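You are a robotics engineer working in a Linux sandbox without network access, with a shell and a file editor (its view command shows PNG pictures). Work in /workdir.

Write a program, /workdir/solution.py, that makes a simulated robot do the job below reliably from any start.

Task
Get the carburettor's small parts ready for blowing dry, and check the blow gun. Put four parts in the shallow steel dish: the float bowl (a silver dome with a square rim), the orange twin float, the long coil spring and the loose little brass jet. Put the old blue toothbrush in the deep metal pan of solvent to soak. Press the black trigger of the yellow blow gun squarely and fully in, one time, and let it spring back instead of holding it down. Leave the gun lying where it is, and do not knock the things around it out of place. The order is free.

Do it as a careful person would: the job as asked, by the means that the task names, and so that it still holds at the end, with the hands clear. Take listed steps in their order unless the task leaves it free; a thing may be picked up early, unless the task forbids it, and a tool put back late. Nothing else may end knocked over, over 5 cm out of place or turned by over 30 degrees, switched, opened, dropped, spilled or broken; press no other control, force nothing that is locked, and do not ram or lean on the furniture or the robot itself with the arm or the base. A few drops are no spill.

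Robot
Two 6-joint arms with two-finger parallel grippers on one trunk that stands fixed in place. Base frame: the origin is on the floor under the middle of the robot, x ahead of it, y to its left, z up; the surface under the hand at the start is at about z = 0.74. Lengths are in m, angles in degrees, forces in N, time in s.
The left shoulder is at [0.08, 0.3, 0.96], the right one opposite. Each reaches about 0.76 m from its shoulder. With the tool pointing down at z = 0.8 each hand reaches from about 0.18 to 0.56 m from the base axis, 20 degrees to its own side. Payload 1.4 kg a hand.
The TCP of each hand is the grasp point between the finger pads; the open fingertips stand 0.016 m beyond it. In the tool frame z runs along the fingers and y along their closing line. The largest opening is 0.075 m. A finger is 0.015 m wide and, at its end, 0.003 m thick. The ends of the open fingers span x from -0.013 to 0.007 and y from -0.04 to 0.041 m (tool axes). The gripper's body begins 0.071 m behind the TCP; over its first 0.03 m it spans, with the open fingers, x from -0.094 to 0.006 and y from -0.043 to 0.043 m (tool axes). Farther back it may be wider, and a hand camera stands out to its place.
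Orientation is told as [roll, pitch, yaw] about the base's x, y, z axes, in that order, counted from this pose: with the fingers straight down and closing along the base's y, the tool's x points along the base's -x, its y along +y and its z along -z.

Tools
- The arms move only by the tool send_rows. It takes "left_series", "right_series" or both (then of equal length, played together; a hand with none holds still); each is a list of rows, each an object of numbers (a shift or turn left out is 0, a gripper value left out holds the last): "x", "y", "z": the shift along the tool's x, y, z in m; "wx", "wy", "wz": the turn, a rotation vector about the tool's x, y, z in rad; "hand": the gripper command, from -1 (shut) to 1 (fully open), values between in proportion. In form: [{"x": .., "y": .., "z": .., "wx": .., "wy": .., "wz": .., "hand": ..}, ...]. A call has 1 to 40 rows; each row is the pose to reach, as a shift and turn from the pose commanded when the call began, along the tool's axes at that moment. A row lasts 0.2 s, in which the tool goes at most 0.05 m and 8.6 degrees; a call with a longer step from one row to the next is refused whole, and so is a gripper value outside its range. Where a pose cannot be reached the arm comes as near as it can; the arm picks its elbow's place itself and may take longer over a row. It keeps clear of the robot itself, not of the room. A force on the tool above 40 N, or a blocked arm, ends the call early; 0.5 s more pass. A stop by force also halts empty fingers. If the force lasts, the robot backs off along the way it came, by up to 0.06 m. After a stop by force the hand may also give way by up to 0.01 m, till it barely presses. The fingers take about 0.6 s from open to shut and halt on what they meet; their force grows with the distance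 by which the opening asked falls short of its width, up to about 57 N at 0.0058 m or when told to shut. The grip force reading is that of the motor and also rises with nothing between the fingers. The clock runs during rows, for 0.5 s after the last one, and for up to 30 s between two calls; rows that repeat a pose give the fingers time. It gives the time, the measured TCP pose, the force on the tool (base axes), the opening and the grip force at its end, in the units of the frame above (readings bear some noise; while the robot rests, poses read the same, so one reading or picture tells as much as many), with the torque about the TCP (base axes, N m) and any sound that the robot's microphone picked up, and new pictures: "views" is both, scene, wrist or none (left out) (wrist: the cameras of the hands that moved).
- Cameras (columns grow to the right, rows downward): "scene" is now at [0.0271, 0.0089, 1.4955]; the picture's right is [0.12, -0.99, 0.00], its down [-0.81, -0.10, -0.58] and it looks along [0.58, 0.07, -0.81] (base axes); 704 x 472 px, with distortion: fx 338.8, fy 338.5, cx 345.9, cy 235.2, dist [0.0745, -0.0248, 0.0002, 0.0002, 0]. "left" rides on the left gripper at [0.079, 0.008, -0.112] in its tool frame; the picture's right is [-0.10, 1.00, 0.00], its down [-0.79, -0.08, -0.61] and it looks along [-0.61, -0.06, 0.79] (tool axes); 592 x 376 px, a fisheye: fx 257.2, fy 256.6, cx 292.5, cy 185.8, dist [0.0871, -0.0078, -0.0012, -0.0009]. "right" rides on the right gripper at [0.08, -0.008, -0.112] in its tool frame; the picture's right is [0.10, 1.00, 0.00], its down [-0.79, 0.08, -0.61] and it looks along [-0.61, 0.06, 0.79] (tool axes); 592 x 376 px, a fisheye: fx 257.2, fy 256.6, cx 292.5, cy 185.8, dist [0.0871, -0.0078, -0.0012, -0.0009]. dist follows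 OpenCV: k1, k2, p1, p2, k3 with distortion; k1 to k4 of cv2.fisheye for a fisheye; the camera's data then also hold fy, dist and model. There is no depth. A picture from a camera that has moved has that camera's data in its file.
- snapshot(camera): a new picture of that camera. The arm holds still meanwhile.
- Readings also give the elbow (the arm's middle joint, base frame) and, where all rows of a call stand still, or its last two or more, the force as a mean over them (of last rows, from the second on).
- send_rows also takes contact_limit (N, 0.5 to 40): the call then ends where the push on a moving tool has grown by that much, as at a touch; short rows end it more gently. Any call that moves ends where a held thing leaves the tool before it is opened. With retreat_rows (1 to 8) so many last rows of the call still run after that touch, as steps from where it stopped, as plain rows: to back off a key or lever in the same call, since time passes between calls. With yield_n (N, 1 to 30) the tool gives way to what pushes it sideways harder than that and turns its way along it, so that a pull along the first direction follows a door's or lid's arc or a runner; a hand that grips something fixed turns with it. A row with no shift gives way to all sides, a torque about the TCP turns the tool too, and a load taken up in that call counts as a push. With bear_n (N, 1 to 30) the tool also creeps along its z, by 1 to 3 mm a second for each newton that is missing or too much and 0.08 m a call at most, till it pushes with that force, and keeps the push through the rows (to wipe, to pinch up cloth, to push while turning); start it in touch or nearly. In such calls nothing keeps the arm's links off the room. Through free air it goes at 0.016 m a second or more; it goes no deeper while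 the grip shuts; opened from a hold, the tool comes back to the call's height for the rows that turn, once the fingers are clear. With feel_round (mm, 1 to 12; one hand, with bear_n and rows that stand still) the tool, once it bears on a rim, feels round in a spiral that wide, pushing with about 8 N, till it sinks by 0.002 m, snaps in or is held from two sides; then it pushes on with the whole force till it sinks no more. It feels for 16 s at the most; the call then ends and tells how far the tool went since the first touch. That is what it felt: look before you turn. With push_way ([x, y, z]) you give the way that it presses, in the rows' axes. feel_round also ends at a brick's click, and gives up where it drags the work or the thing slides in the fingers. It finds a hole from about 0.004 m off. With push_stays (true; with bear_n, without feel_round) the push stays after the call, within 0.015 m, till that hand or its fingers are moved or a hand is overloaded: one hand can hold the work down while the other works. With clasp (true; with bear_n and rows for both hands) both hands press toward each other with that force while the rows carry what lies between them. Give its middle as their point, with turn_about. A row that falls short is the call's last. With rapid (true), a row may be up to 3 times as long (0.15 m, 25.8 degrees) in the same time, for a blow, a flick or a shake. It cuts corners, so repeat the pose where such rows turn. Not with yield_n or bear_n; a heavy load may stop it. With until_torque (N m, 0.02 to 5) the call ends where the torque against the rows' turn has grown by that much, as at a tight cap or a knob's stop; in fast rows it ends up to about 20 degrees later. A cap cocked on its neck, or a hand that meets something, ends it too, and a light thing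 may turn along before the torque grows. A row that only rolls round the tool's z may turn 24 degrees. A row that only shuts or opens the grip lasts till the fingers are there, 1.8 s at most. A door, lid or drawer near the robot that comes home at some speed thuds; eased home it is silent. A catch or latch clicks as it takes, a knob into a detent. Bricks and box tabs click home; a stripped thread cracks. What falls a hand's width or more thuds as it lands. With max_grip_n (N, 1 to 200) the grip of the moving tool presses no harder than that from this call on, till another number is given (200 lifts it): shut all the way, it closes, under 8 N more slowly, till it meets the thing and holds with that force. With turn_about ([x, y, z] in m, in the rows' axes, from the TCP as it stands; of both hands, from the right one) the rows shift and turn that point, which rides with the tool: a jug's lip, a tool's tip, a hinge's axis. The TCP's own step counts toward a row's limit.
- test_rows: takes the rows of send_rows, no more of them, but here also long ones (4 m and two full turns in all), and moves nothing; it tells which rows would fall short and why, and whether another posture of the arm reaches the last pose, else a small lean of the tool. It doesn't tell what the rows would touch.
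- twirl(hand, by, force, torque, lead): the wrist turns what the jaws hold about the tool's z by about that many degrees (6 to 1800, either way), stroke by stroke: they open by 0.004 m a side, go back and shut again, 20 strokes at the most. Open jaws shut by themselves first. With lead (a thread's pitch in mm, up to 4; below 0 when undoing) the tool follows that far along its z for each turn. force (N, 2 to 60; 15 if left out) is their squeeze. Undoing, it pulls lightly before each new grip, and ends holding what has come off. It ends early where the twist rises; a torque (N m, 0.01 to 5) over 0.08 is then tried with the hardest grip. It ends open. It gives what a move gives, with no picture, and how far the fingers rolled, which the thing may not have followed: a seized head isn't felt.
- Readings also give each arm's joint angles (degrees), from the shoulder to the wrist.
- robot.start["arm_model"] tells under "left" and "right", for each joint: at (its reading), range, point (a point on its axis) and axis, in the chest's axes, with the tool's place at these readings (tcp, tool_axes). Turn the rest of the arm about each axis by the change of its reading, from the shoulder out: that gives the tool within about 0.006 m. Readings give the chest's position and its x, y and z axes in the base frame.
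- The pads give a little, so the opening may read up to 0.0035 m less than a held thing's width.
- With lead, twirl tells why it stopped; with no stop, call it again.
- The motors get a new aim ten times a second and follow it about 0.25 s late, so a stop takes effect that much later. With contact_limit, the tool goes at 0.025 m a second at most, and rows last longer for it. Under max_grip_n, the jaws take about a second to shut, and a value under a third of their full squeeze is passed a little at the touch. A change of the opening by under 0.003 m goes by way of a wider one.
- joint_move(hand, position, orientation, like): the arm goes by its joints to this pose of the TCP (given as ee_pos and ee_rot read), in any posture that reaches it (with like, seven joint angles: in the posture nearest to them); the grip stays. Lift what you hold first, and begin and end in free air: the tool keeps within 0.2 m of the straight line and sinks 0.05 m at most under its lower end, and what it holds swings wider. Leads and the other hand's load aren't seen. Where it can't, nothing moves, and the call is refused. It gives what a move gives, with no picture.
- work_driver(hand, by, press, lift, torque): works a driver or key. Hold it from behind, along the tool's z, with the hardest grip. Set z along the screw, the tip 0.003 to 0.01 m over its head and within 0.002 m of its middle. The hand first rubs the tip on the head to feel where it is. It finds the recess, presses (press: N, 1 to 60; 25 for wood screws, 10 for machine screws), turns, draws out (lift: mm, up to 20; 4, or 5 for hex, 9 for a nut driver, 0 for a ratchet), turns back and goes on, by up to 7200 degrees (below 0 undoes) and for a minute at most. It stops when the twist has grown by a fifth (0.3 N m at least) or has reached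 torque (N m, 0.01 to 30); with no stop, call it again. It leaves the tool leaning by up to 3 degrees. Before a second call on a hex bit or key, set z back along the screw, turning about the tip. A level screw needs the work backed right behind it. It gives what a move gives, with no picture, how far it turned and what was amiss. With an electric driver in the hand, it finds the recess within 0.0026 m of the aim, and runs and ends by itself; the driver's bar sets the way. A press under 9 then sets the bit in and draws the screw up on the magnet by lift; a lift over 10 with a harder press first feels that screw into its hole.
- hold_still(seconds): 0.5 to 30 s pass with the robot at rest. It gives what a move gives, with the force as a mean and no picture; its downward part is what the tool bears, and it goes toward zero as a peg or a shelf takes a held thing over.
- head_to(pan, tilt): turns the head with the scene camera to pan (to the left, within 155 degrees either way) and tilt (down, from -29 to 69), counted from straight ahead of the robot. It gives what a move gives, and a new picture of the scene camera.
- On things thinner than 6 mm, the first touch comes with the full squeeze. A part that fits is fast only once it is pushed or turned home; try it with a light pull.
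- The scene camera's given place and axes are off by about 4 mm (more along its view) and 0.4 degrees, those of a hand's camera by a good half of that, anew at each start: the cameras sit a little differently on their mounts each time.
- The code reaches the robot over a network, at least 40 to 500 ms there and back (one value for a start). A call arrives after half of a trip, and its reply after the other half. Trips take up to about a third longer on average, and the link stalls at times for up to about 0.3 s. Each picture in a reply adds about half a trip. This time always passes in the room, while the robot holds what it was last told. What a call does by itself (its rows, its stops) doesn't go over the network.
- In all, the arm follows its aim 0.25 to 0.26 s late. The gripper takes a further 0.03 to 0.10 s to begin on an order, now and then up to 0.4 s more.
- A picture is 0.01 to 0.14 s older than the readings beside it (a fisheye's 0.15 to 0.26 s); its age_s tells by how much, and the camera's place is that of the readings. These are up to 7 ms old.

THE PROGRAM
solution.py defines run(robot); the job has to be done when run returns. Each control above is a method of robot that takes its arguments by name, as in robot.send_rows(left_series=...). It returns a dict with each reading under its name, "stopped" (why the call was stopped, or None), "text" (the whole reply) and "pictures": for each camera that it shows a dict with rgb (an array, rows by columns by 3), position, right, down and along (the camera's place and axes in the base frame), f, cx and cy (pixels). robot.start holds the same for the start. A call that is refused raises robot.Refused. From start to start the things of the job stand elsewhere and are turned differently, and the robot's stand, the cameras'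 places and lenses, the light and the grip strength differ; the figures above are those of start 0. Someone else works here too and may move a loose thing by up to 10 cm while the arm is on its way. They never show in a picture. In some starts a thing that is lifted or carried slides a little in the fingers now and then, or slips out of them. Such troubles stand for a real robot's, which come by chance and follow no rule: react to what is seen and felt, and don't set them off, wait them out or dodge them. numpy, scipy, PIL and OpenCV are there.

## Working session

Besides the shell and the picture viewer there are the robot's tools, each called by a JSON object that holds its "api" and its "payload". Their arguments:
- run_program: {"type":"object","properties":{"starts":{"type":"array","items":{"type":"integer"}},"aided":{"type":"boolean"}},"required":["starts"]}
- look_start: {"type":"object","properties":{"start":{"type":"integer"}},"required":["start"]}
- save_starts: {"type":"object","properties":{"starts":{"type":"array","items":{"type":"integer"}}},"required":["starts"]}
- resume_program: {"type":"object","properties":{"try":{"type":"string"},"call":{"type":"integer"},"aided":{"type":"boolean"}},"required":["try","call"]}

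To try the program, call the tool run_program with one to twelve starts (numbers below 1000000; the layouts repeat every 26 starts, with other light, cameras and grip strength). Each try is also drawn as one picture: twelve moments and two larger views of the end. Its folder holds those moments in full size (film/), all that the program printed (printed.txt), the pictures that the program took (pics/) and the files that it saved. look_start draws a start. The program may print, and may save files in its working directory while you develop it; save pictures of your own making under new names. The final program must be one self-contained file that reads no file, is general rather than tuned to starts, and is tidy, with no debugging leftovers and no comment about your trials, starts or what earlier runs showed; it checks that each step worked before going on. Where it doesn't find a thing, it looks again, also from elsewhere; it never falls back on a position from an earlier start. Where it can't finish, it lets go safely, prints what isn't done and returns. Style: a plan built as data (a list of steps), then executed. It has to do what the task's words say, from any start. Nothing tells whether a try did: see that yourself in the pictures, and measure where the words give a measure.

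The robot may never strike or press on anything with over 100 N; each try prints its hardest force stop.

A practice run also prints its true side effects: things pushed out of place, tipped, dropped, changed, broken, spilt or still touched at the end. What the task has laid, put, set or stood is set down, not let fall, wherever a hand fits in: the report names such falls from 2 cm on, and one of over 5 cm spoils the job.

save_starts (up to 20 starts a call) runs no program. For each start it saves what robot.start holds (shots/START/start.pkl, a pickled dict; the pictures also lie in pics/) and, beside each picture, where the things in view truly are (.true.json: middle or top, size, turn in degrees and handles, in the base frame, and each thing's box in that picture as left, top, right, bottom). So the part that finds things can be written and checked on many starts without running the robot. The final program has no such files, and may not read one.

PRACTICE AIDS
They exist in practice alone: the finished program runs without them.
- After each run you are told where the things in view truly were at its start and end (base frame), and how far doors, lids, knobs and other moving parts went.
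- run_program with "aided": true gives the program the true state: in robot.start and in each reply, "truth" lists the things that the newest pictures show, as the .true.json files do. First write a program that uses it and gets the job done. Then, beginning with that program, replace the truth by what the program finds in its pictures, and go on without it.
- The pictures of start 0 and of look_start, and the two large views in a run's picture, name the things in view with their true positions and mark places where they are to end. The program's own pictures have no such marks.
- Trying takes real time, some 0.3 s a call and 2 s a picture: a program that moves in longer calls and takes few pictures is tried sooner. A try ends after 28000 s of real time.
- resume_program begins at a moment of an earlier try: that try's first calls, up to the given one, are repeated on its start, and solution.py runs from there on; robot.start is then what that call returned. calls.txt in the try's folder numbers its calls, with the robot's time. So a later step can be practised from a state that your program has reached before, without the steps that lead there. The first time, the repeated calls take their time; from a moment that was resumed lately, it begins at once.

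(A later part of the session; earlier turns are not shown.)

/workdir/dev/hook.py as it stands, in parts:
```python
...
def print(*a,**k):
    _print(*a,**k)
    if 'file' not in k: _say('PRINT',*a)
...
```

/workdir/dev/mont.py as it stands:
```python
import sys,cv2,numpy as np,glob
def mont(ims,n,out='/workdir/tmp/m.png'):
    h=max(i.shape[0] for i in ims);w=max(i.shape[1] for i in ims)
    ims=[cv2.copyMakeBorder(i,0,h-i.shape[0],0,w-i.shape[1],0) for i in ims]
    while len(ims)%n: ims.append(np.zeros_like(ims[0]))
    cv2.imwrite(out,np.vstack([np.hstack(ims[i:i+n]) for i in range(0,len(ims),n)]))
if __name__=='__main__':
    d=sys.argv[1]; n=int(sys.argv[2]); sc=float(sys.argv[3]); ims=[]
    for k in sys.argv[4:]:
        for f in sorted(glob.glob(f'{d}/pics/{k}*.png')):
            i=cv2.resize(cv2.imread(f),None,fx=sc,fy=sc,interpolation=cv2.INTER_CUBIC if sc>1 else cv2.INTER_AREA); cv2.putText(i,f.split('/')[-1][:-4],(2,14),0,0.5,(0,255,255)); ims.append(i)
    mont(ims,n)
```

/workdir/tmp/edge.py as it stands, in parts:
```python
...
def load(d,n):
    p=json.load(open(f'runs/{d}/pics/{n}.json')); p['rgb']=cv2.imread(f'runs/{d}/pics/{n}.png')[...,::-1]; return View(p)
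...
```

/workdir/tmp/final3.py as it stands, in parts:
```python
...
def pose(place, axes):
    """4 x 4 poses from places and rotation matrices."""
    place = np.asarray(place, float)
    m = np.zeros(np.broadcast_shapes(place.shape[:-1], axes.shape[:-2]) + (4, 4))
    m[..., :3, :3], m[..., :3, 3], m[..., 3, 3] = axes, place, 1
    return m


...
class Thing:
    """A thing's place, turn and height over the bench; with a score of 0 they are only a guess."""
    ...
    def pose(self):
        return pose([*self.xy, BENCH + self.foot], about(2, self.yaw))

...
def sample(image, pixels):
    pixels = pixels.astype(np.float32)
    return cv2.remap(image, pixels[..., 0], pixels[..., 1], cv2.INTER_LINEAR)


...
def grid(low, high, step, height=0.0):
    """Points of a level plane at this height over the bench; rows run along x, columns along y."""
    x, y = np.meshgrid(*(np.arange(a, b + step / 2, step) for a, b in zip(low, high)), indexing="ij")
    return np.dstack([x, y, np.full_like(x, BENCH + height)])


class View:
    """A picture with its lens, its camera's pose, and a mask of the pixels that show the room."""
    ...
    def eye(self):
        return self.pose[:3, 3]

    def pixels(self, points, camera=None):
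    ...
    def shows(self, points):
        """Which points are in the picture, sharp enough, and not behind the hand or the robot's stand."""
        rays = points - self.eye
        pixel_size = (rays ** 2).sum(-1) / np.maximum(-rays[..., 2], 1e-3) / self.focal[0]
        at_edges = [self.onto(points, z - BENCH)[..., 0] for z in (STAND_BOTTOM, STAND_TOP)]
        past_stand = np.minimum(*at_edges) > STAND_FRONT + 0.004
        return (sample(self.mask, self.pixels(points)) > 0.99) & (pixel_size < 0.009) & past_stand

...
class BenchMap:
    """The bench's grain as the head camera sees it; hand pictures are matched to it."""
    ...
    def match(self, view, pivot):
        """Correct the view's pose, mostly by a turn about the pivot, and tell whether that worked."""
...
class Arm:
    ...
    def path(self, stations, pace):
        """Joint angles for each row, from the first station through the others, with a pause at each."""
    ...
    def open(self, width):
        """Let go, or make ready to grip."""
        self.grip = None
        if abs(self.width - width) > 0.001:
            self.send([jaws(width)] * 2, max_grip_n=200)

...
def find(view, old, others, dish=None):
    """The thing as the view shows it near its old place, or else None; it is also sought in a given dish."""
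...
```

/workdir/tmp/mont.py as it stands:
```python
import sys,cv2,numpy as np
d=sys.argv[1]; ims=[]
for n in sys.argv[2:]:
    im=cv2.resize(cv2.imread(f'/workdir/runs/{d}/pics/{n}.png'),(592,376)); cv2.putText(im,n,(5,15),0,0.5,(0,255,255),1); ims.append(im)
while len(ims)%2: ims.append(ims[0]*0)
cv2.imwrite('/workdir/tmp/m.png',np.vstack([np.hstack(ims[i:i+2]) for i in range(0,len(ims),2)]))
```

{"api": "run_program", "payload": {"starts": [169,170,171,172,173,174,175,176,177,178,179,181]}}

```text
start 169: the program ran to its end; ended at 398 s after 136 calls; force stops 0; side effects: none; picture: runs/030_start169/film.png
truly, at the start (base frame, m): float bowl middle [0.274, -0.136, 0.76], turned 142.0 degrees; steel parts dish middle [0.4, 0.02, 0.761], turned -90.0 degrees; twin float middle [0.509, -0.18, 0.749], turned -175.0 degrees; slide spring middle [0.38, -0.112, 0.748], turned -19.0 degrees; main jet middle [0.296, 0.13, 0.743], turned -90.0 degrees; old toothbrush middle [0.501, 0.203, 0.748], turned -78.0 degrees; wash pan middle [0.704, 0.073, 0.791], turned 17.0 degrees; blow gun trigger middle [0.364, 0.238, 0.75], turned to -0.0 degrees (shut 0.0, open 18.0); pebble middle [0.462, -0.153, 0.742], turned -40.0 degrees; sweet wrapper middle [0.483, -0.141, 0.74], its own corners [[0.461, -0.144, 0.74], [0.499, -0.155, 0.74], [0.505, -0.138, 0.74], [0.466, -0.126, 0.74]], 100% lying open; fallen leaf middle [0.27, 0.03, 0.742], turned 153.0 degrees; fallen leaf middle [0.205, -0.058, 0.742], turned -125.0 degrees; blow gun middle [0.35, 0.219, 0.75], turned -91.0 degrees
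truly, at the end (base frame, m): float bowl middle [0.416, 0.007, 0.774], turned 61.0 degrees; steel parts dish middle [0.4, 0.02, 0.761], turned -90.0 degrees; twin float middle [0.384, 0.05, 0.763], turned -34.0 degrees; slide spring middle [0.365, 0.006, 0.762], turned 116.0 degrees; main jet middle [0.43, 0.059, 0.757], turned 56.0 degrees; old toothbrush middle [0.704, 0.076, 0.788], turned -86.0 degrees; wash pan middle [0.704, 0.073, 0.791], turned 17.0 degrees; blow gun trigger middle [0.364, 0.242, 0.75], turned to -0.0 degrees (shut 0.0, open 18.0); vice jaw middle [0.16, 0.63, 0.81], slid to 0.0 (shut 0.0, open 0.08); blow gun middle [0.349, 0.224, 0.75], turned -94.0 degrees; pebble middle [0.462, -0.153, 0.742], turned -40.0 degrees; fallen leaf middle [0.205, -0.058, 0.742], turned -125.0 degrees
truly, parts that move: blow gun trigger turns from 0 (shut) to 18 (open) degrees: -0 at the start, -0 to -0 on the way, -0 at the end; vice jaw slides from 0 (shut) to 80 (open) mm: 0 at the start, 0 to 0 on the way, 0 at the end; vice screw bar turns from 0 (shut) to 200 (open) degrees: 0 at the start, 0 to 0 on the way, 0 at the end
All done.

start 170: the program ran to its end; ended at 401 s after 126 calls; force stops 0; side effects: none; picture: runs/030_start170/film.png
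truly, at the start (base frame, m): float bowl middle [0.344, -0.188, 0.76], turned -149.0 degrees; steel parts dish middle [0.4, -0.03, 0.761], turned -90.0 degrees; twin float middle [0.575, -0.253, 0.749], turned -3.0 degrees; slide spring middle [0.247, -0.072, 0.748], turned 163.0 degrees; main jet middle [0.296, 0.08, 0.743], turned -90.0 degrees; old toothbrush middle [0.652, 0.205, 0.748], turned 158.0 degrees; wash pan middle [0.619, 0.035, 0.791], turned 85.0 degrees; blow gun trigger middle [0.364, 0.188, 0.75], turned to -0.0 degrees (shut 0.0, open 18.0); pebble middle [0.462, -0.203, 0.742], turned -40.0 degrees; sweet wrapper middle [0.483, -0.191, 0.74], its own corners [[0.461, -0.194, 0.74], [0.499, -0.205, 0.74], [0.505, -0.188, 0.74], [0.466, -0.176, 0.74]], 100% lying open; fallen leaf middle [0.205, -0.108, 0.742], turned -125.0 degrees; blow gun middle [0.35, 0.169, 0.75], turned -91.0 degrees; fallen leaf middle [0.27, -0.02, 0.742], turned 153.0 degrees
truly, at the end (base frame, m): float bowl middle [0.419, -0.044, 0.774], turned -120.0 degrees; steel parts dish middle [0.4, -0.03, 0.761], turned -90.0 degrees; twin float middle [0.382, 0.001, 0.763], turned 119.0 degrees; slide spring middle [0.368, -0.048, 0.762], turned -60.0 degrees; main jet middle [0.421, 0.014, 0.757], turned 59.0 degrees; old toothbrush middle [0.622, 0.029, 0.789], turned 165.0 degrees; wash pan middle [0.619, 0.035, 0.791], turned 85.0 degrees; blow gun trigger middle [0.364, 0.193, 0.75], turned to -0.0 degrees (shut 0.0, open 18.0); vice jaw middle [0.16, 0.58, 0.81], slid to 0.0 (shut 0.0, open 0.08); blow gun middle [0.349, 0.174, 0.75], turned -94.0 degrees; fallen leaf middle [0.205, -0.108, 0.742], turned -125.0 degrees; pebble middle [0.462, -0.203, 0.742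], turned -40.0 degrees; sweet wrapper middle [0.483, -0.191, 0.74], its own corners [[0.461, -0.194, 0.74], [0.499, -0.205, 0.74], [0.505, -0.188, 0.74], [0.466, -0.176, 0.74]], 100% lying open
truly, parts that move: blow gun trigger turns from 0 (shut) to 18 (open) degrees: -0 at the start, -0 to -0 on the way, -0 at the end; vice jaw slides from 0 (shut) to 80 (open) mm: 0 at the start, 0 to 0 on the way, 0 at the end; vice screw bar turns from 0 (shut) to 200 (open) degrees: 0 at the start, 0 to 0 on the way, 0 at the end
All done.

start 171: the program ran to its end; ended at 417 s after 136 calls; force stops 0; side effects: none; picture: runs/030_start171/film.png
truly, at the start (base frame, m): float bowl middle [0.37, -0.18, 0.76], turned -90.0 degrees; steel parts dish middle [0.4, -0.03, 0.761], turned -90.0 degrees; twin float middle [0.53, -0.146, 0.749], turned -90.0 degrees; slide spring middle [0.29, -0.11, 0.748], turned 0.0 degrees; main jet middle [0.296, 0.08, 0.743], turned -90.0 degrees; old toothbrush middle [0.55, 0.25, 0.748], turned 0.0 degrees; wash pan middle [0.6, 0.03, 0.791], turned -90.0 degrees; blow gun trigger middle [0.364, 0.188, 0.75], turned to -0.0 degrees (shut 0.0, open 18.0); blow gun middle [0.35, 0.169, 0.75], turned -91.0 degrees; pebble middle [0.462, -0.203, 0.742], turned -40.0 degrees; sweet wrapper middle [0.483, -0.191, 0.74], its own corners [[0.461, -0.194, 0.74], [0.499, -0.205, 0.74], [0.505, -0.188, 0.74], [0.466, -0.176, 0.74]], 100% lying open; fallen leaf middle [0.205, -0.108, 0.742], turned -125.0 degrees; fallen leaf middle [0.27, -0.02, 0.742], turned 153.0 degrees; vice jaw middle [0.16, 0.58, 0.81], slid to 0.0 (shut 0.0, open 0.08); bottle cap middle [0.82, 0.25, 0.933], turned -90.0 degrees; solvent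 bottle middle [0.82, 0.25, 0.839], turned -90.0 degrees
truly, at the end (base frame, m): float bowl middle [0.385, -0.012, 0.774], turned 31.0 degrees; steel parts dish middle [0.4, -0.03, 0.761], turned -90.0 degrees; twin float middle [0.432, -0.045, 0.763], turned 136.0 degrees; slide spring middle [0.387, -0.065, 0.762], turned 151.0 degrees; main jet middle [0.442, -0.01, 0.757], turned -150.0 degrees; old toothbrush middle [0.596, 0.037, 0.791], turned -119.0 degrees; wash pan middle [0.6, 0.03, 0.791], turned -90.0 degrees; blow gun trigger middle [0.365, 0.19, 0.75], turned to -0.0 degrees (shut 0.0, open 18.0); vice jaw middle [0.16, 0.58, 0.81], slid to 0.0 (shut 0.0, open 0.08); blow gun middle [0.35, 0.171, 0.75], turned -92.0 degrees; fallen leaf middle [0.205, -0.108, 0.742], turned -125.0 degrees; pebble middle [0.462, -0.203, 0.742], turned -40.0 degrees; sweet wrapper middle [0.483, -0.191, 0.74], its own corners [[0.461, -0.194, 0.74], [0.499, -0.205, 0.74], [0.505, -0.188, 0.74], [0.466, -0.176, 0.74]], 100% lying open
truly, parts that move: blow gun trigger turns from 0 (shut) to 18 (open) degrees: -0 at the start, -0 to -0 on the way, -0 at the end; vice jaw slides from 0 (shut) to 80 (open) mm: 0 at the start, 0 to 0 on the way, 0 at the end; vice screw bar turns from 0 (shut) to 200 (open) degrees: 0 at the start, 0 to 0 on the way, 0 at the end
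All done.

start 172: the program ran to its end; ended at 462 s after 180 calls; force stops 0; side effects: none; picture: runs/030_start172/film.png
truly, at the start (base frame, m): float bowl middle [0.477, -0.278, 0.76], turned 118.0 degrees; steel parts dish middle [0.5, -0.08, 0.761], turned -90.0 degrees; twin float middle [0.697, -0.187, 0.749], turned 77.0 degrees; slide spring middle [0.393, -0.24, 0.748], turned -63.0 degrees; main jet middle [0.396, 0.03, 0.743], turned -90.0 degrees; old toothbrush middle [0.711, 0.182, 0.748], turned 156.0 degrees; wash pan middle [0.75, -0.012, 0.791], turned -20.0 degrees; blow gun trigger middle [0.464, 0.138, 0.75], turned to -0.0 degrees (shut 0.0, open 18.0); vice jaw middle [0.26, 0.53, 0.81], slid to 0.0 (shut 0.0, open 0.08); blow gun middle [0.45, 0.119, 0.75], turned -91.0 degrees; vice screw bar middle [0.185, 0.53, 0.786], turned to 0.0 degrees (shut 0.0, open 200.0); fallen leaf middle [0.305, -0.158, 0.742], turned -125.0 degrees
truly, at the end (base frame, m): float bowl middle [0.479, -0.071, 0.774], turned 59.0 degrees; steel parts dish middle [0.5, -0.08, 0.761], turned -90.0 degrees; twin float middle [0.517, -0.103, 0.763], turned 65.0 degrees; slide spring middle [0.532, -0.053, 0.762], turned -46.0 degrees; main jet middle [0.496, -0.127, 0.757], turned -105.0 degrees; old toothbrush middle [0.75, -0.021, 0.791], turned 21.0 degrees; wash pan middle [0.75, -0.012, 0.791], turned -20.0 degrees; blow gun trigger middle [0.465, 0.144, 0.75], turned to -0.0 degrees (shut 0.0, open 18.0); vice jaw middle [0.26, 0.53, 0.81], slid to 0.0 (shut 0.0, open 0.08); vice screw bar middle [0.185, 0.53, 0.786], turned to 0.0 degrees (shut 0.0, open 200.0); fallen leaf middle [0.305, -0.158, 0.742], turned -125.0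 degrees; blow gun middle [0.45, 0.125, 0.75], turned -93.0 degrees
truly, parts that move: blow gun trigger turns from 0 (shut) to 18 (open) degrees: -0 at the start, -0 to -0 on the way, -0 at the end; vice jaw slides from 0 (shut) to 80 (open) mm: 0 at the start, 0 to 0 on the way, 0 at the end; vice screw bar turns from 0 (shut) to 200 (open) degrees: 0 at the start, 0 to 0 on the way, 0 at the end
While trying to put the twin float in the dish: the float sits oddly in the fingers.
All done.

start 173: the program ran to its end; ended at 332 s after 125 calls; force stops 0; side effects: none; picture: runs/030_start173/film.png
truly, at the start (base frame, m): float bowl middle [0.302, -0.229, 0.76], turned -119.0 degrees; steel parts dish middle [0.4, -0.08, 0.761], turned -90.0 degrees; twin float middle [0.585, -0.161, 0.749], turned -44.0 degrees; slide spring middle [0.207, -0.231, 0.748], turned 10.0 degrees; main jet middle [0.296, 0.03, 0.743], turned -90.0 degrees; old toothbrush middle [0.513, 0.234, 0.748], turned 174.0 degrees; wash pan middle [0.629, 0.01, 0.791], turned 24.0 degrees; blow gun trigger middle [0.364, 0.138, 0.75], turned to -0.0 degrees (shut 0.0, open 18.0); fallen leaf middle [0.205, -0.158, 0.742], turned -125.0 degrees; blow gun middle [0.35, 0.119, 0.75], turned -91.0 degrees; fallen leaf middle [0.27, -0.07, 0.742], turned 153.0 degrees; sweet wrapper middle [0.483, -0.241, 0.74], its own corners [[0.461, -0.244, 0.74], [0.499, -0.255, 0.74], [0.504, -0.238, 0.74], [0.466, -0.226, 0.74]], 100% lying open
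truly, at the end (base frame, m): float bowl middle [0.39, -0.062, 0.774], turned -55.0 degrees; steel parts dish middle [0.401, -0.081, 0.761], turned -89.0 degrees; twin float middle [0.422, -0.098, 0.763], turned -149.0 degrees; slide spring middle [0.371, -0.106, 0.762], turned -42.0 degrees; main jet middle [0.448, -0.077, 0.757], turned 32.0 degrees; old toothbrush middle [0.633, 0.01, 0.788], turned 152.0 degrees; wash pan middle [0.629, 0.01, 0.791], turned 24.0 degrees; blow gun trigger middle [0.364, 0.142, 0.75], turned to -0.0 degrees (shut 0.0, open 18.0); vice jaw middle [0.16, 0.53, 0.81], slid to 0.0 (shut 0.0, open 0.08); fallen leaf middle [0.205, -0.158, 0.742], turned -125.0 degrees; blow gun middle [0.349, 0.123, 0.75], turned -93.0 degrees; sweet wrapper middle [0.483, -0.241, 0.74], its own corners [[0.461, -0.244, 0.74], [0.499, -0.255, 0.74], [0.504, -0.238, 0.74], [0.466, -0.226, 0.74]], 100% lying open; fallen leaf middle [0.27, -0.07, 0.742], turned 153.0 degrees
truly, parts that move: blow gun trigger turns from 0 (shut) to 18 (open) degrees: -0 at the start, -0 to -0 on the way, -0 at the end; vice jaw slides from 0 (shut) to 80 (open) mm: 0 at the start, 0 to 0 on the way, 0 at the end; vice screw bar turns from 0 (shut) to 200 (open) degrees: 0 at the start, 0 to 0 on the way, 0 at the end
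All done.

start 174: the program ran to its end; ended at 390 s after 135 calls; force stops 0; side effects: none; picture: runs/030_start174/film.png
truly, at the start (base frame, m): float bowl middle [0.301, -0.264, 0.76], turned 86.0 degrees; steel parts dish middle [0.4, -0.03, 0.761], turned -90.0 degrees; twin float middle [0.612, -0.195, 0.749], turned 77.0 degrees; slide spring middle [0.219, -0.156, 0.748], turned 170.0 degrees; main jet middle [0.296, 0.08, 0.743], turned -90.0 degrees; old toothbrush middle [0.584, 0.265, 0.748], turned 32.0 degrees; wash pan middle [0.717, 0.043, 0.791], turned 57.0 degrees; blow gun trigger middle [0.364, 0.188, 0.75], turned to -0.0 degrees (shut 0.0, open 18.0); blow gun middle [0.35, 0.169, 0.75], turned -91.0 degrees; fallen leaf middle [0.27, -0.02, 0.742], turned 153.0 degrees; fallen leaf middle [0.205, -0.108, 0.742], turned -125.0 degrees
truly, at the end (base frame, m): float bowl middle [0.419, -0.042, 0.774], turned -120.0 degrees; steel parts dish middle [0.4, -0.03, 0.761], turned -90.0 degrees; twin float middle [0.393, 0.002, 0.763], turned 119.0 degrees; slide spring middle [0.368, -0.039, 0.762], turned -76.0 degrees; main jet middle [0.429, 0.004, 0.757], turned 58.0 degrees; old toothbrush middle [0.714, 0.042, 0.79], turned 36.0 degrees; wash pan middle [0.717, 0.043, 0.791], turned 57.0 degrees; blow gun trigger middle [0.364, 0.19, 0.75], turned to -0.0 degrees (shut 0.0, open 18.0); vice jaw middle [0.16, 0.58, 0.81], slid to 0.0 (shut 0.0, open 0.08); blow gun middle [0.349, 0.171, 0.75], turned -93.0 degrees; fallen leaf middle [0.205, -0.108, 0.742], turned -125.0 degrees; pebble middle [0.462, -0.203, 0.742], turned -40.0 degrees; sweet wrapper middle [0.483, -0.191, 0.74], its own corners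 [[0.461, -0.194, 0.74], [0.499, -0.205, 0.74], [0.505, -0.188, 0.74], [0.466, -0.176, 0.74]], 100% lying open
truly, parts that move: blow gun trigger turns from 0 (shut) to 18 (open) degrees: -0 at the start, -0 to -0 on the way, -0 at the end; vice jaw slides from 0 (shut) to 80 (open) mm: 0 at the start, 0 to 0 on the way, 0 at the end; vice screw bar turns from 0 (shut) to 200 (open) degrees: 0 at the start, 0 to 0 on the way, 0 at the end
All done.

start 175: the program ran to its end; ended at 460 s after 149 calls; force stops 0; side effects: none; picture: runs/030_start175/film.png
truly, at the start (base frame, m): float bowl middle [0.351, -0.273, 0.76], turned 116.0 degrees; steel parts dish middle [0.45, -0.08, 0.761], turned -90.0 degrees; twin float middle [0.672, -0.294, 0.749], turned 152.0 degrees; slide spring middle [0.308, -0.185, 0.748], turned -154.0 degrees; main jet middle [0.346, 0.03, 0.743], turned -90.0 degrees; old toothbrush middle [0.629, 0.26, 0.748], turned 180.0 degrees; wash pan middle [0.716, 0.019, 0.791], turned -101.0 degrees; blow gun trigger middle [0.414, 0.138, 0.75], turned to -0.0 degrees (shut 0.0, open 18.0); fallen leaf middle [0.255, -0.158, 0.742], turned -125.0 degrees; fallen leaf middle [0.32, -0.07, 0.742], turned 153.0 degrees; blow gun middle [0.4, 0.119, 0.75], turned -91.0 degrees; vice jaw middle [0.21, 0.53, 0.81], slid to 0.0 (shut 0.0, open 0.08); vice screw bar middle [0.135, 0.53, 0.786], turned to 0.0 degrees (shut 0.0, open 200.0); sweet wrapper middle [0.533, -0.241, 0.74], its own corners [[0.511, -0.244, 0.74], [0.549, -0.255, 0.74], [0.554, -0.238, 0.74], [0.516, -0.226, 0.74]], 100% lying open
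truly, at the end (base frame, m): float bowl middle [0.436, -0.058, 0.774], turned 31.0 degrees; steel parts dish middle [0.45, -0.08, 0.761], turned -90.0 degrees; twin float middle [0.483, -0.096, 0.763], turned 136.0 degrees; slide spring middle [0.43, -0.115, 0.762], turned 150.0 degrees; main jet middle [0.482, -0.048, 0.757], turned 30.0 degrees; old toothbrush middle [0.714, 0.013, 0.788], turned 27.0 degrees; wash pan middle [0.716, 0.019, 0.791], turned -101.0 degrees; blow gun trigger middle [0.416, 0.142, 0.75], turned to -0.0 degrees (shut 0.0, open 18.0); vice jaw middle [0.21, 0.53, 0.81], slid to 0.0 (shut 0.0, open 0.08); fallen leaf middle [0.255, -0.158, 0.742], turned -125.0 degrees; blow gun middle [0.401, 0.123, 0.75], turned -93.0 degrees; pebble middle [0.512, -0.253, 0.742], turned -40.0 degrees; sweet wrapper middle [0.533, -0.241, 0.74], its own corners [[0.511, -0.244, 0.74], [0.549, -0.255, 0.74], [0.554, -0.238, 0.74], [0.516, -0.226, 0.74]], 100% lying open
truly, parts that move: blow gun trigger turns from 0 (shut) to 18 (open) degrees: -0 at the start, -0 to -0 on the way, -0 at the end; vice jaw slides from 0 (shut) to 80 (open) mm: 0 at the start, 0 to 0 on the way, 0 at the end; vice screw bar turns from 0 (shut) to 200 (open) degrees: 0 at the start, 0 to 0 on the way, 0 at the end
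All done.

start 176: the program ran to its end; ended at 380 s after 128 calls; force stops 0; side effects: none; picture: runs/030_start176/film.png
truly, at the start (base frame, m): float bowl middle [0.378, -0.224, 0.76], turned -135.0 degrees; steel parts dish middle [0.45, -0.08, 0.761], turned -90.0 degrees; twin float middle [0.621, -0.257, 0.749], turned -22.0 degrees; slide spring middle [0.272, -0.217, 0.748], turned -92.0 degrees; main jet middle [0.346, 0.03, 0.743], turned -90.0 degrees; old toothbrush middle [0.601, 0.18, 0.748], turned 143.0 degrees; wash pan middle [0.639, -0.041, 0.791], turned 1.0 degrees; blow gun trigger middle [0.414, 0.138, 0.75], turned to -0.0 degrees (shut 0.0, open 18.0); blow gun middle [0.4, 0.119, 0.75], turned -91.0 degrees; vice jaw middle [0.21, 0.53, 0.81], slid to 0.0 (shut 0.0, open 0.08); vice screw bar middle [0.135, 0.53, 0.786], turned to 0.0 degrees (shut 0.0, open 200.0); fallen leaf middle [0.255, -0.158, 0.742], turned -125.0 degrees
truly, at the end (base frame, m): float bowl middle [0.44, -0.06, 0.774], turned -59.0 degrees; steel parts dish middle [0.45, -0.08, 0.761], turned -90.0 degrees; twin float middle [0.476, -0.093, 0.763], turned -60.0 degrees; slide spring middle [0.431, -0.117, 0.762], turned 152.0 degrees; main jet middle [0.403, -0.073, 0.757], turned 15.0 degrees; old toothbrush middle [0.644, -0.042, 0.79], turned 123.0 degrees; wash pan middle [0.639, -0.041, 0.791], turned 1.0 degrees; blow gun trigger middle [0.414, 0.141, 0.75], turned to -0.0 degrees (shut 0.0, open 18.0); vice jaw middle [0.21, 0.53, 0.81], slid to 0.0 (shut 0.0, open 0.08); fallen leaf middle [0.255, -0.158, 0.742], turned -125.0 degrees; blow gun middle [0.4, 0.122, 0.75], turned -93.0 degrees; sweet wrapper middle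 [0.533, -0.241, 0.74], its own corners [[0.511, -0.244, 0.74], [0.549, -0.255, 0.74], [0.555, -0.238, 0.74], [0.516, -0.226, 0.74]], 100% lying open; fallen leaf middle [0.32, -0.07, 0.742], turned 153.0 degrees
truly, parts that move: blow gun trigger turns from 0 (shut) to 18 (open) degrees: -0 at the start, -0 to -0 on the way, -0 at the end; vice jaw slides from 0 (shut) to 80 (open) mm: 0 at the start, 0 to 0 on the way, 0 at the end; vice screw bar turns from 0 (shut) to 200 (open) degrees: 0 at the start, 0 to 0 on the way, 0 at the end
All done.

start 177: the program ran to its end; ended at 432 s after 147 calls; force stops 0; side effects: none; picture: runs/030_start177/film.png
truly, at the start (base frame, m): float bowl middle [0.37, -0.18, 0.76], turned -90.0 degrees; steel parts dish middle [0.4, -0.03, 0.761], turned -90.0 degrees; twin float middle [0.53, -0.146, 0.749], turned -90.0 degrees; slide spring middle [0.29, -0.11, 0.748], turned 0.0 degrees; main jet middle [0.296, 0.08, 0.743], turned -90.0 degrees; old toothbrush middle [0.55, 0.25, 0.748], turned 0.0 degrees; wash pan middle [0.6, 0.03, 0.791], turned -90.0 degrees; blow gun trigger middle [0.364, 0.188, 0.75], turned to -0.0 degrees (shut 0.0, open 18.0); blow gun middle [0.35, 0.169, 0.75], turned -91.0 degrees; pebble middle [0.462, -0.203, 0.742], turned -40.0 degrees; sweet wrapper middle [0.483, -0.191, 0.74], its own corners [[0.461, -0.194, 0.74], [0.499, -0.205, 0.74], [0.505, -0.188, 0.74], [0.466, -0.176, 0.74]], 100% lying open; fallen leaf middle [0.205, -0.108, 0.742], turned -125.0 degrees; fallen leaf middle [0.27, -0.02, 0.742], turned 153.0 degrees; vice jaw middle [0.16, 0.58, 0.81], slid to 0.0 (shut 0.0, open 0.08); bottle cap middle [0.82, 0.25, 0.933], turned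 -90.0 degrees; solvent bottle middle [0.82, 0.25, 0.839], turned -90.0 degrees
truly, at the end (base frame, m): float bowl middle [0.389, -0.015, 0.774], turned 32.0 degrees; steel parts dish middle [0.4, -0.03, 0.761], turned -90.0 degrees; twin float middle [0.432, -0.05, 0.763], turned 135.0 degrees; slide spring middle [0.376, -0.063, 0.762], turned 136.0 degrees; main jet middle [0.438, -0.005, 0.757], turned -135.0 degrees; old toothbrush middle [0.601, 0.033, 0.791], turned -101.0 degrees; wash pan middle [0.6, 0.03, 0.791], turned -90.0 degrees; blow gun trigger middle [0.363, 0.192, 0.75], turned to -0.0 degrees (shut 0.0, open 18.0); vice jaw middle [0.16, 0.58, 0.81], slid to 0.0 (shut 0.0, open 0.08); blow gun middle [0.348, 0.173, 0.75], turned -95.0 degrees; fallen leaf middle [0.205, -0.108, 0.742], turned -125.0 degrees; pebble middle [0.462, -0.203, 0.742], turned -40.0 degrees; sweet wrapper middle [0.483, -0.191, 0.74], its own corners [[0.461, -0.194, 0.74], [0.499, -0.205, 0.74], [0.505, -0.188, 0.74], [0.466, -0.176, 0.74]], 100% lying open
truly, parts that move: blow gun trigger turns from 0 (shut) to 18 (open) degrees: -0 at the start, -0 to -0 on the way, -0 at the end; vice jaw slides from 0 (shut) to 80 (open) mm: 0 at the start, 0 to 0 on the way, 0 at the end; vice screw bar turns from 0 (shut) to 200 (open) degrees: 0 at the start, 0 to 0 on the way, 0 at the end
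While trying to put the toothbrush in the solvent: the brush is not in the fingers.
All done.

start 178: the program ran to its end; ended at 360 s after 132 calls; force stops 0; side effects: none; picture: runs/030_start178/film.png
truly, at the start (base frame, m): float bowl middle [0.42, -0.23, 0.76], turned -90.0 degrees; steel parts dish middle [0.45, -0.08, 0.761], turned -90.0 degrees; twin float middle [0.58, -0.196, 0.749], turned -90.0 degrees; slide spring middle [0.34, -0.16, 0.748], turned 0.0 degrees; main jet middle [0.346, 0.03, 0.743], turned -90.0 degrees; old toothbrush middle [0.6, 0.2, 0.748], turned 0.0 degrees; wash pan middle [0.65, -0.02, 0.791], turned -90.0 degrees; blow gun trigger middle [0.414, 0.138, 0.75], turned to -0.0 degrees (shut 0.0, open 18.0); blow gun middle [0.4, 0.119, 0.75], turned -91.0 degrees; vice jaw middle [0.21, 0.53, 0.81], slid to 0.0 (shut 0.0, open 0.08); vice screw bar middle [0.135, 0.53, 0.786], turned to 0.0 degrees (shut 0.0, open 200.0); fallen leaf middle [0.32, -0.07, 0.742], turned 153.0 degrees; fallen leaf middle [0.255, -0.158, 0.742], turned -125.0 degrees
truly, at the end (base frame, m): float bowl middle [0.442, -0.058, 0.774], turned 31.0 degrees; steel parts dish middle [0.451, -0.08, 0.761], turned -90.0 degrees; twin float middle [0.48, -0.097, 0.763], turned 145.0 degrees; slide spring middle [0.422, -0.108, 0.762], turned -44.0 degrees; main jet middle [0.496, -0.067, 0.757], turned -149.0 degrees; old toothbrush middle [0.646, -0.018, 0.789], turned 14.0 degrees; wash pan middle [0.65, -0.02, 0.791], turned -90.0 degrees; blow gun trigger middle [0.414, 0.141, 0.75], turned to -0.0 degrees (shut 0.0, open 18.0); vice jaw middle [0.21, 0.53, 0.81], slid to 0.0 (shut 0.0, open 0.08); vice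 screw bar middle [0.135, 0.53, 0.786], turned to 0.0 degrees (shut 0.0, open 200.0); fallen leaf middle [0.255, -0.158, 0.742], turned -125.0 degrees; blow gun middle [0.399, 0.122, 0.75], turned -93.0 degrees; pebble middle [0.512, -0.253, 0.742], turned -40.0 degrees; sweet wrapper middle [0.533, -0.241, 0.74], its own corners [[0.511, -0.244, 0.74], [0.549, -0.255, 0.74], [0.555, -0.238, 0.74], [0.516, -0.226, 0.74]], 100% lying open
truly, parts that move: blow gun trigger turns from 0 (shut) to 18 (open) degrees: -0 at the start, -0 to -0 on the way, -0 at the end; vice jaw slides from 0 (shut) to 80 (open) mm: 0 at the start, 0 to 0 on the way, 0 at the end; vice screw bar turns from 0 (shut) to 200 (open) degrees: 0 at the start, 0 to 0 on the way, 0 at the end
All done.

start 179: the program ran to its end; ended at 562 s after 211 calls; force stops 0; side effects: none; picture: runs/030_start179/film.png
truly, at the start (base frame, m): float bowl middle [0.444, -0.227, 0.76], turned -131.0 degrees; steel parts dish middle [0.45, -0.08, 0.761], turned -90.0 degrees; twin float middle [0.58, -0.259, 0.749], turned -95.0 degrees; slide spring middle [0.341, -0.197, 0.748], turned 91.0 degrees; main jet middle [0.346, 0.03, 0.743], turned -90.0 degrees; old toothbrush middle [0.702, 0.207, 0.748], turned -150.0 degrees; wash pan middle [0.746, -0.068, 0.791], turned -77.0 degrees; blow gun trigger middle [0.414, 0.138, 0.75], turned to -0.0 degrees (shut 0.0, open 18.0); blow gun middle [0.4, 0.119, 0.75], turned -91.0 degrees; fallen leaf middle [0.255, -0.158, 0.742], turned -125.0 degrees; vice jaw middle [0.21, 0.53, 0.81], slid to 0.0 (shut 0.0, open 0.08); fallen leaf middle [0.32, -0.07, 0.742], turned 153.0 degrees; vice screw bar middle [0.135, 0.53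, 0.786], turned to 0.0 degrees (shut 0.0, open 200.0); sweet wrapper middle [0.533, -0.241, 0.74], its own corners [[0.511, -0.244, 0.74], [0.549, -0.255, 0.74], [0.554, -0.238, 0.74], [0.516, -0.226, 0.74]], 100% lying open
truly, at the end (base frame, m): float bowl middle [0.464, -0.09, 0.774], turned -117.0 degrees; steel parts dish middle [0.45, -0.08, 0.761], turned -90.0 degrees; twin float middle [0.414, -0.052, 0.763], turned -44.0 degrees; slide spring middle [0.418, -0.109, 0.762], turned 132.0 degrees; main jet middle [0.481, -0.042, 0.757], turned -119.0 degrees; old toothbrush middle [0.744, -0.071, 0.788], turned 27.0 degrees; wash pan middle [0.746, -0.068, 0.791], turned -77.0 degrees; blow gun trigger middle [0.414, 0.139, 0.75], turned to -0.0 degrees (shut 0.0, open 18.0); vice jaw middle [0.21, 0.53, 0.81], slid to 0.0 (shut 0.0, open 0.08); fallen leaf middle [0.255, -0.158, 0.742], turned -125.0 degrees; blow gun middle [0.4, 0.12, 0.75], turned -92.0 degrees; sweet wrapper middle [0.527, -0.24, 0.74], its own corners [[0.512, -0.224, 0.74], [0.524, -0.262, 0.74], [0.541, -0.256, 0.74], [0.529, -0.218, 0.74]], 100% lying open
truly, parts that move: blow gun trigger turns from 0 (shut) to 18 (open) degrees: -0 at the start, -0 to -0 on the way, -0 at the end; vice jaw slides from 0 (shut) to 80 (open) mm: 0 at the start, 0 to 0 on the way, 0 at the end; vice screw bar turns from 0 (shut) to 200 (open) degrees: 0 at the start, 0 to 0 on the way, 0 at the end
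While trying to put the float bowl in the dish: the bowl is not in the fingers.
While trying to put the twin float in the dish: the fingers were held up on their way down.
While trying to put the jet in the dish: the jet sits oddly in the fingers.
All done.

start 181: the program ran to its end; ended at 399 s after 132 calls; force stops 0; side effects: none; picture: runs/030_start181/film.png
truly, at the start (base frame, m): float bowl middle [0.327, -0.222, 0.76], turned -110.0 degrees; steel parts dish middle [0.4, -0.08, 0.761], turned -90.0 degrees; twin float middle [0.479, -0.319, 0.749], turned -133.0 degrees; slide spring middle [0.26, -0.137, 0.748], turned 51.0 degrees; main jet middle [0.296, 0.03, 0.743], turned -90.0 degrees; old toothbrush middle [0.508, 0.173, 0.748], turned 142.0 degrees; wash pan middle [0.658, -0.011, 0.791], turned 86.0 degrees; blow gun trigger middle [0.364, 0.138, 0.75], turned to -0.0 degrees (shut 0.0, open 18.0); blow gun middle [0.35, 0.119, 0.75], turned -91.0 degrees; fallen leaf middle [0.205, -0.158, 0.742], turned -125.0 degrees; fallen leaf middle [0.27, -0.07, 0.742], turned 153.0 degrees; vice jaw middle [0.16, 0.53, 0.81], slid to 0.0 (shut 0.0, open 0.08); pebble middle [0.462, -0.253, 0.742], turned -40.0 degrees; sweet wrapper middle [0.483, -0.241, 0.74], its own corners [[0.461, -0.244, 0.74], [0.499, -0.255, 0.74], [0.505, -0.238, 0.74], [0.466, -0.226, 0.74]], 100% lying open; vice screw bar middle [0.085, 0.53, 0.786], turned to 0.0 degrees (shut 0.0, open 200.0); bottle cap middle [0.82, 0.2, 0.933], turned -90.0 degrees
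truly, at the end (base frame, m): float bowl middle [0.389, -0.056, 0.774], turned 119.0 degrees; steel parts dish middle [0.401, -0.078, 0.761], turned -91.0 degrees; twin float middle [0.434, -0.09, 0.763], turned 134.0 degrees; slide spring middle [0.38, -0.107, 0.762], turned 149.0 degrees; main jet middle [0.436, -0.048, 0.757], turned -150.0 degrees; old toothbrush middle [0.664, -0.018, 0.79], turned -164.0 degrees; wash pan middle [0.658, -0.011, 0.791], turned 86.0 degrees; blow gun trigger middle [0.364, 0.14, 0.75], turned to -0.0 degrees (shut 0.0, open 18.0); vice jaw middle [0.16, 0.53, 0.81], slid to 0.0 (shut 0.0, open 0.08); fallen leaf middle [0.205, -0.158, 0.742], turned -125.0 degrees; blow gun middle [0.349, 0.121, 0.75], turned -93.0 degrees; sweet wrapper middle [0.483, -0.241, 0.74], its own corners [[0.461, -0.244, 0.74], [0.499, -0.255, 0.74], [0.505, -0.238, 0.74], [0.466, -0.226, 0.74]], 100% lying open; fallen leaf middle [0.27, -0.07, 0.742], turned 153.0 degrees
truly, parts that move: blow gun trigger turns from 0 (shut) to 18 (open) degrees: -0 at the start, -0 to -0 on the way, -0 at the end; vice jaw slides from 0 (shut) to 80 (open) mm: 0 at the start, 0 to 0 on the way, 0 at the end; vice screw bar turns from 0 (shut) to 200 (open) degrees: 0 at the start, 0 to 0 on the way, 0 at the end
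All done.
```

```bash
cd /workdir; ls runs/030_start179/pics | grep png | sed 's/.png//' | tr '\n' ' '; cat > tmp/wr.py <<'E'
import sys,json,glob,os; sys.path.insert(0,'src')
from f_job import *
d='030_start179'; ims=[]
for f in sorted(glob.glob(f'runs/{d}/pics/*.png')):
    n=os.path.basename(f)[:-4]
    if int(n[:3])<68: continue
    p=json.load(open(f[:-4]+'.json')); p['rgb']=cv2.imread(f); v=View(p)
    pts=grid((0.40,-0.36),(0.66,-0.12),0.0012)[::-1,::-1]
    if not v.shows(np.array([[[0.53,-0.24,0.74]]])).all(): continue
    im=sample(v.rgb,v.pixels(pts)).astype(np.uint8).copy(); cv2.putText(im,n,(3,12),0,0.45,(0,255,255),1); ims.append(im)
ims=ims[:18]
while len(ims)%6: ims.append(ims[0]*0)
cv2.imwrite('tmp/m.png',np.vstack([np.hstack(ims[i:i+6]) for i in range(0,len(ims),6)]))
E
python3 tmp/wr.py
```

```text
000_left 000_right 000_scene 004_scene 005_scene 008_left 012_right 016_left 020_right 024_left 027_left 040_left 044_left 057_left 066_left 069_left 072_left 082_left 083_scene 091_scene 093_right 096_right 098_right 109_right 111_right 113_right 122_right 131_right 134_right 137_right 148_right 150_right 154_right 163_right 172_right 175_right 178_right 185_right 194_right 197_right 200_right 212_left 216_right 220_right 224_left 227_left 235_left 245_right 
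```

View /workdir/tmp/m.png

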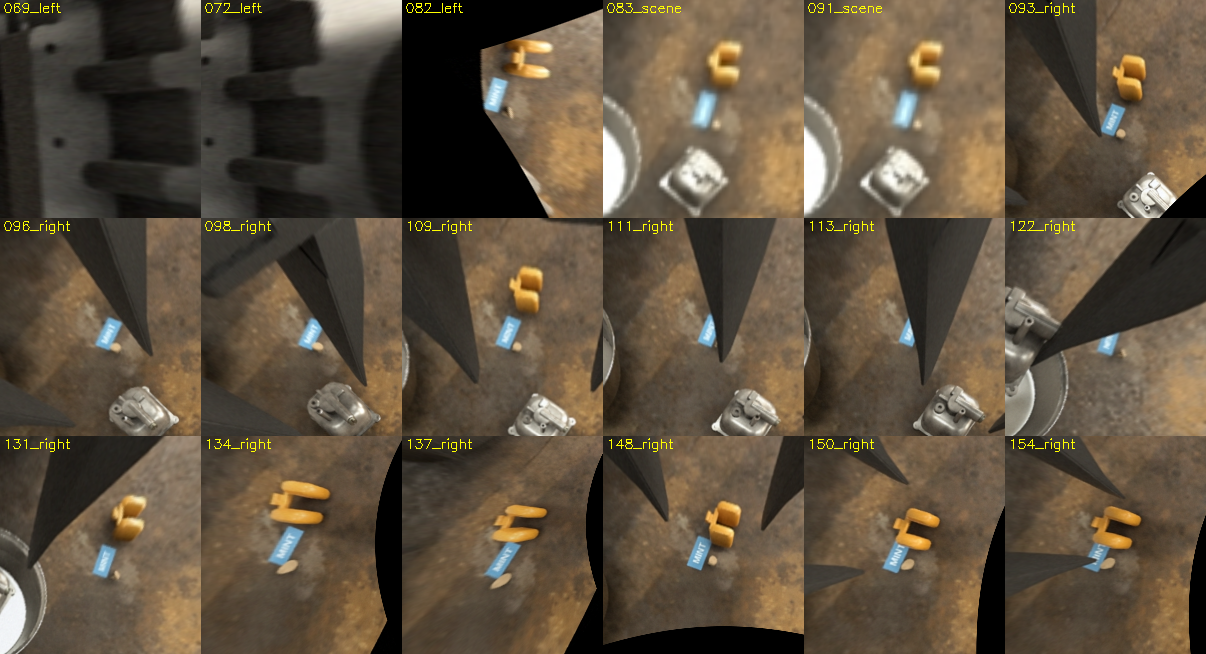

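```bash
cd /workdir; python3 tmp/mont.py 030_start179 134_right 137_right 148_right 172_right; cat > tmp/wr.py <<'E'
import sys,json,glob,os; sys.path.insert(0,'src')
from f_job import *
def load(d,n):
    p=json.load(open(f'runs/{d}/pics/{n}.json')); p['rgb']=cv2.imread(f'runs/{d}/pics/{n}.png')[...,::-1]; return View(p)
d='030_start179'
v=load(d,'005_scene'); bench=BenchMap(v); t=find(v,Thing('float',np.array([0.58,-0.26])),[]); print(t)
for n in ('134_right','137_right','148_right','150_right','154_right'):
    v=load(d,n); v.mask[215:,100:500]=0; v.mask[v.rgb.max(2)<45]=0
    ok=bench.match(v,v.eye+v.pose[:3,2]*0.12)
    t=find(v,t,[])
    print(n,ok,v.eye.round(3),v.pose[:3,2].round(2),t.xy.round(3),round(np.degrees(t.yaw)),t.score)
E
python3 tmp/wr.py; awk '$1>=108 && $1<=140' runs/030_start179/calls.txt | tr '\n' ';'
```

```text
Thing(name='float', xy=array([ 0.578, -0.264]), yaw=np.float64(1.4541296601282299), foot=0.0, score=np.float32(1.3657532))
134_right True [ 0.559 -0.412  0.839] [ 0.05  0.98 -0.21] [ 0.577 -0.263] 84 1.8074263
137_right True [ 0.588 -0.407  0.835] [ 0.04  0.98 -0.22] [ 0.578 -0.264] 84 1.830614
148_right True [ 0.4   -0.262  0.902] [ 0.78  0.04 -0.63] [ 0.552 -0.266] 75 1.7467556
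150_right True [ 0.523 -0.385  0.882] [ 0.15  0.82 -0.55] [ 0.551 -0.265] 76 1.8972545
154_right True [ 0.528 -0.386  0.857] [ 0.14  0.83 -0.54] [ 0.55  -0.265] 76 1.8332379
108 317.7 s send_rows;109 317.8 s snapshot;110 320.8 s send_rows;111 322.4 s send_rows;112 322.5 s snapshot;113 325.4 s send_rows;114 326.8 s send_rows;115 328.2 s send_rows;116 329.9 s send_rows;117 331.5 s send_rows;118 333.1 s send_rows;119 334.6 s send_rows;120 336.6 s send_rows;121 341.7 s send_rows;122 341.8 s snapshot;123 348.5 s send_rows;124 348.6 s snapshot;125 351.3 s send_rows;126 352.7 s send_rows;127 352.8 s snapshot;128 355.5 s send_rows;129 356.7 s send_rows;130 357.9 s send_rows;131 359.2 s send_rows;132 360.6 s send_rows;133 363.2 s send_rows;134 365.2 s send_rows;135 370.5 s send_rows;136 370.7 s snapshot;137 373.5 s send_rows;138 374.9 s send_rows;139 376.2 s send_rows;140 377.2 s send_rows;
```

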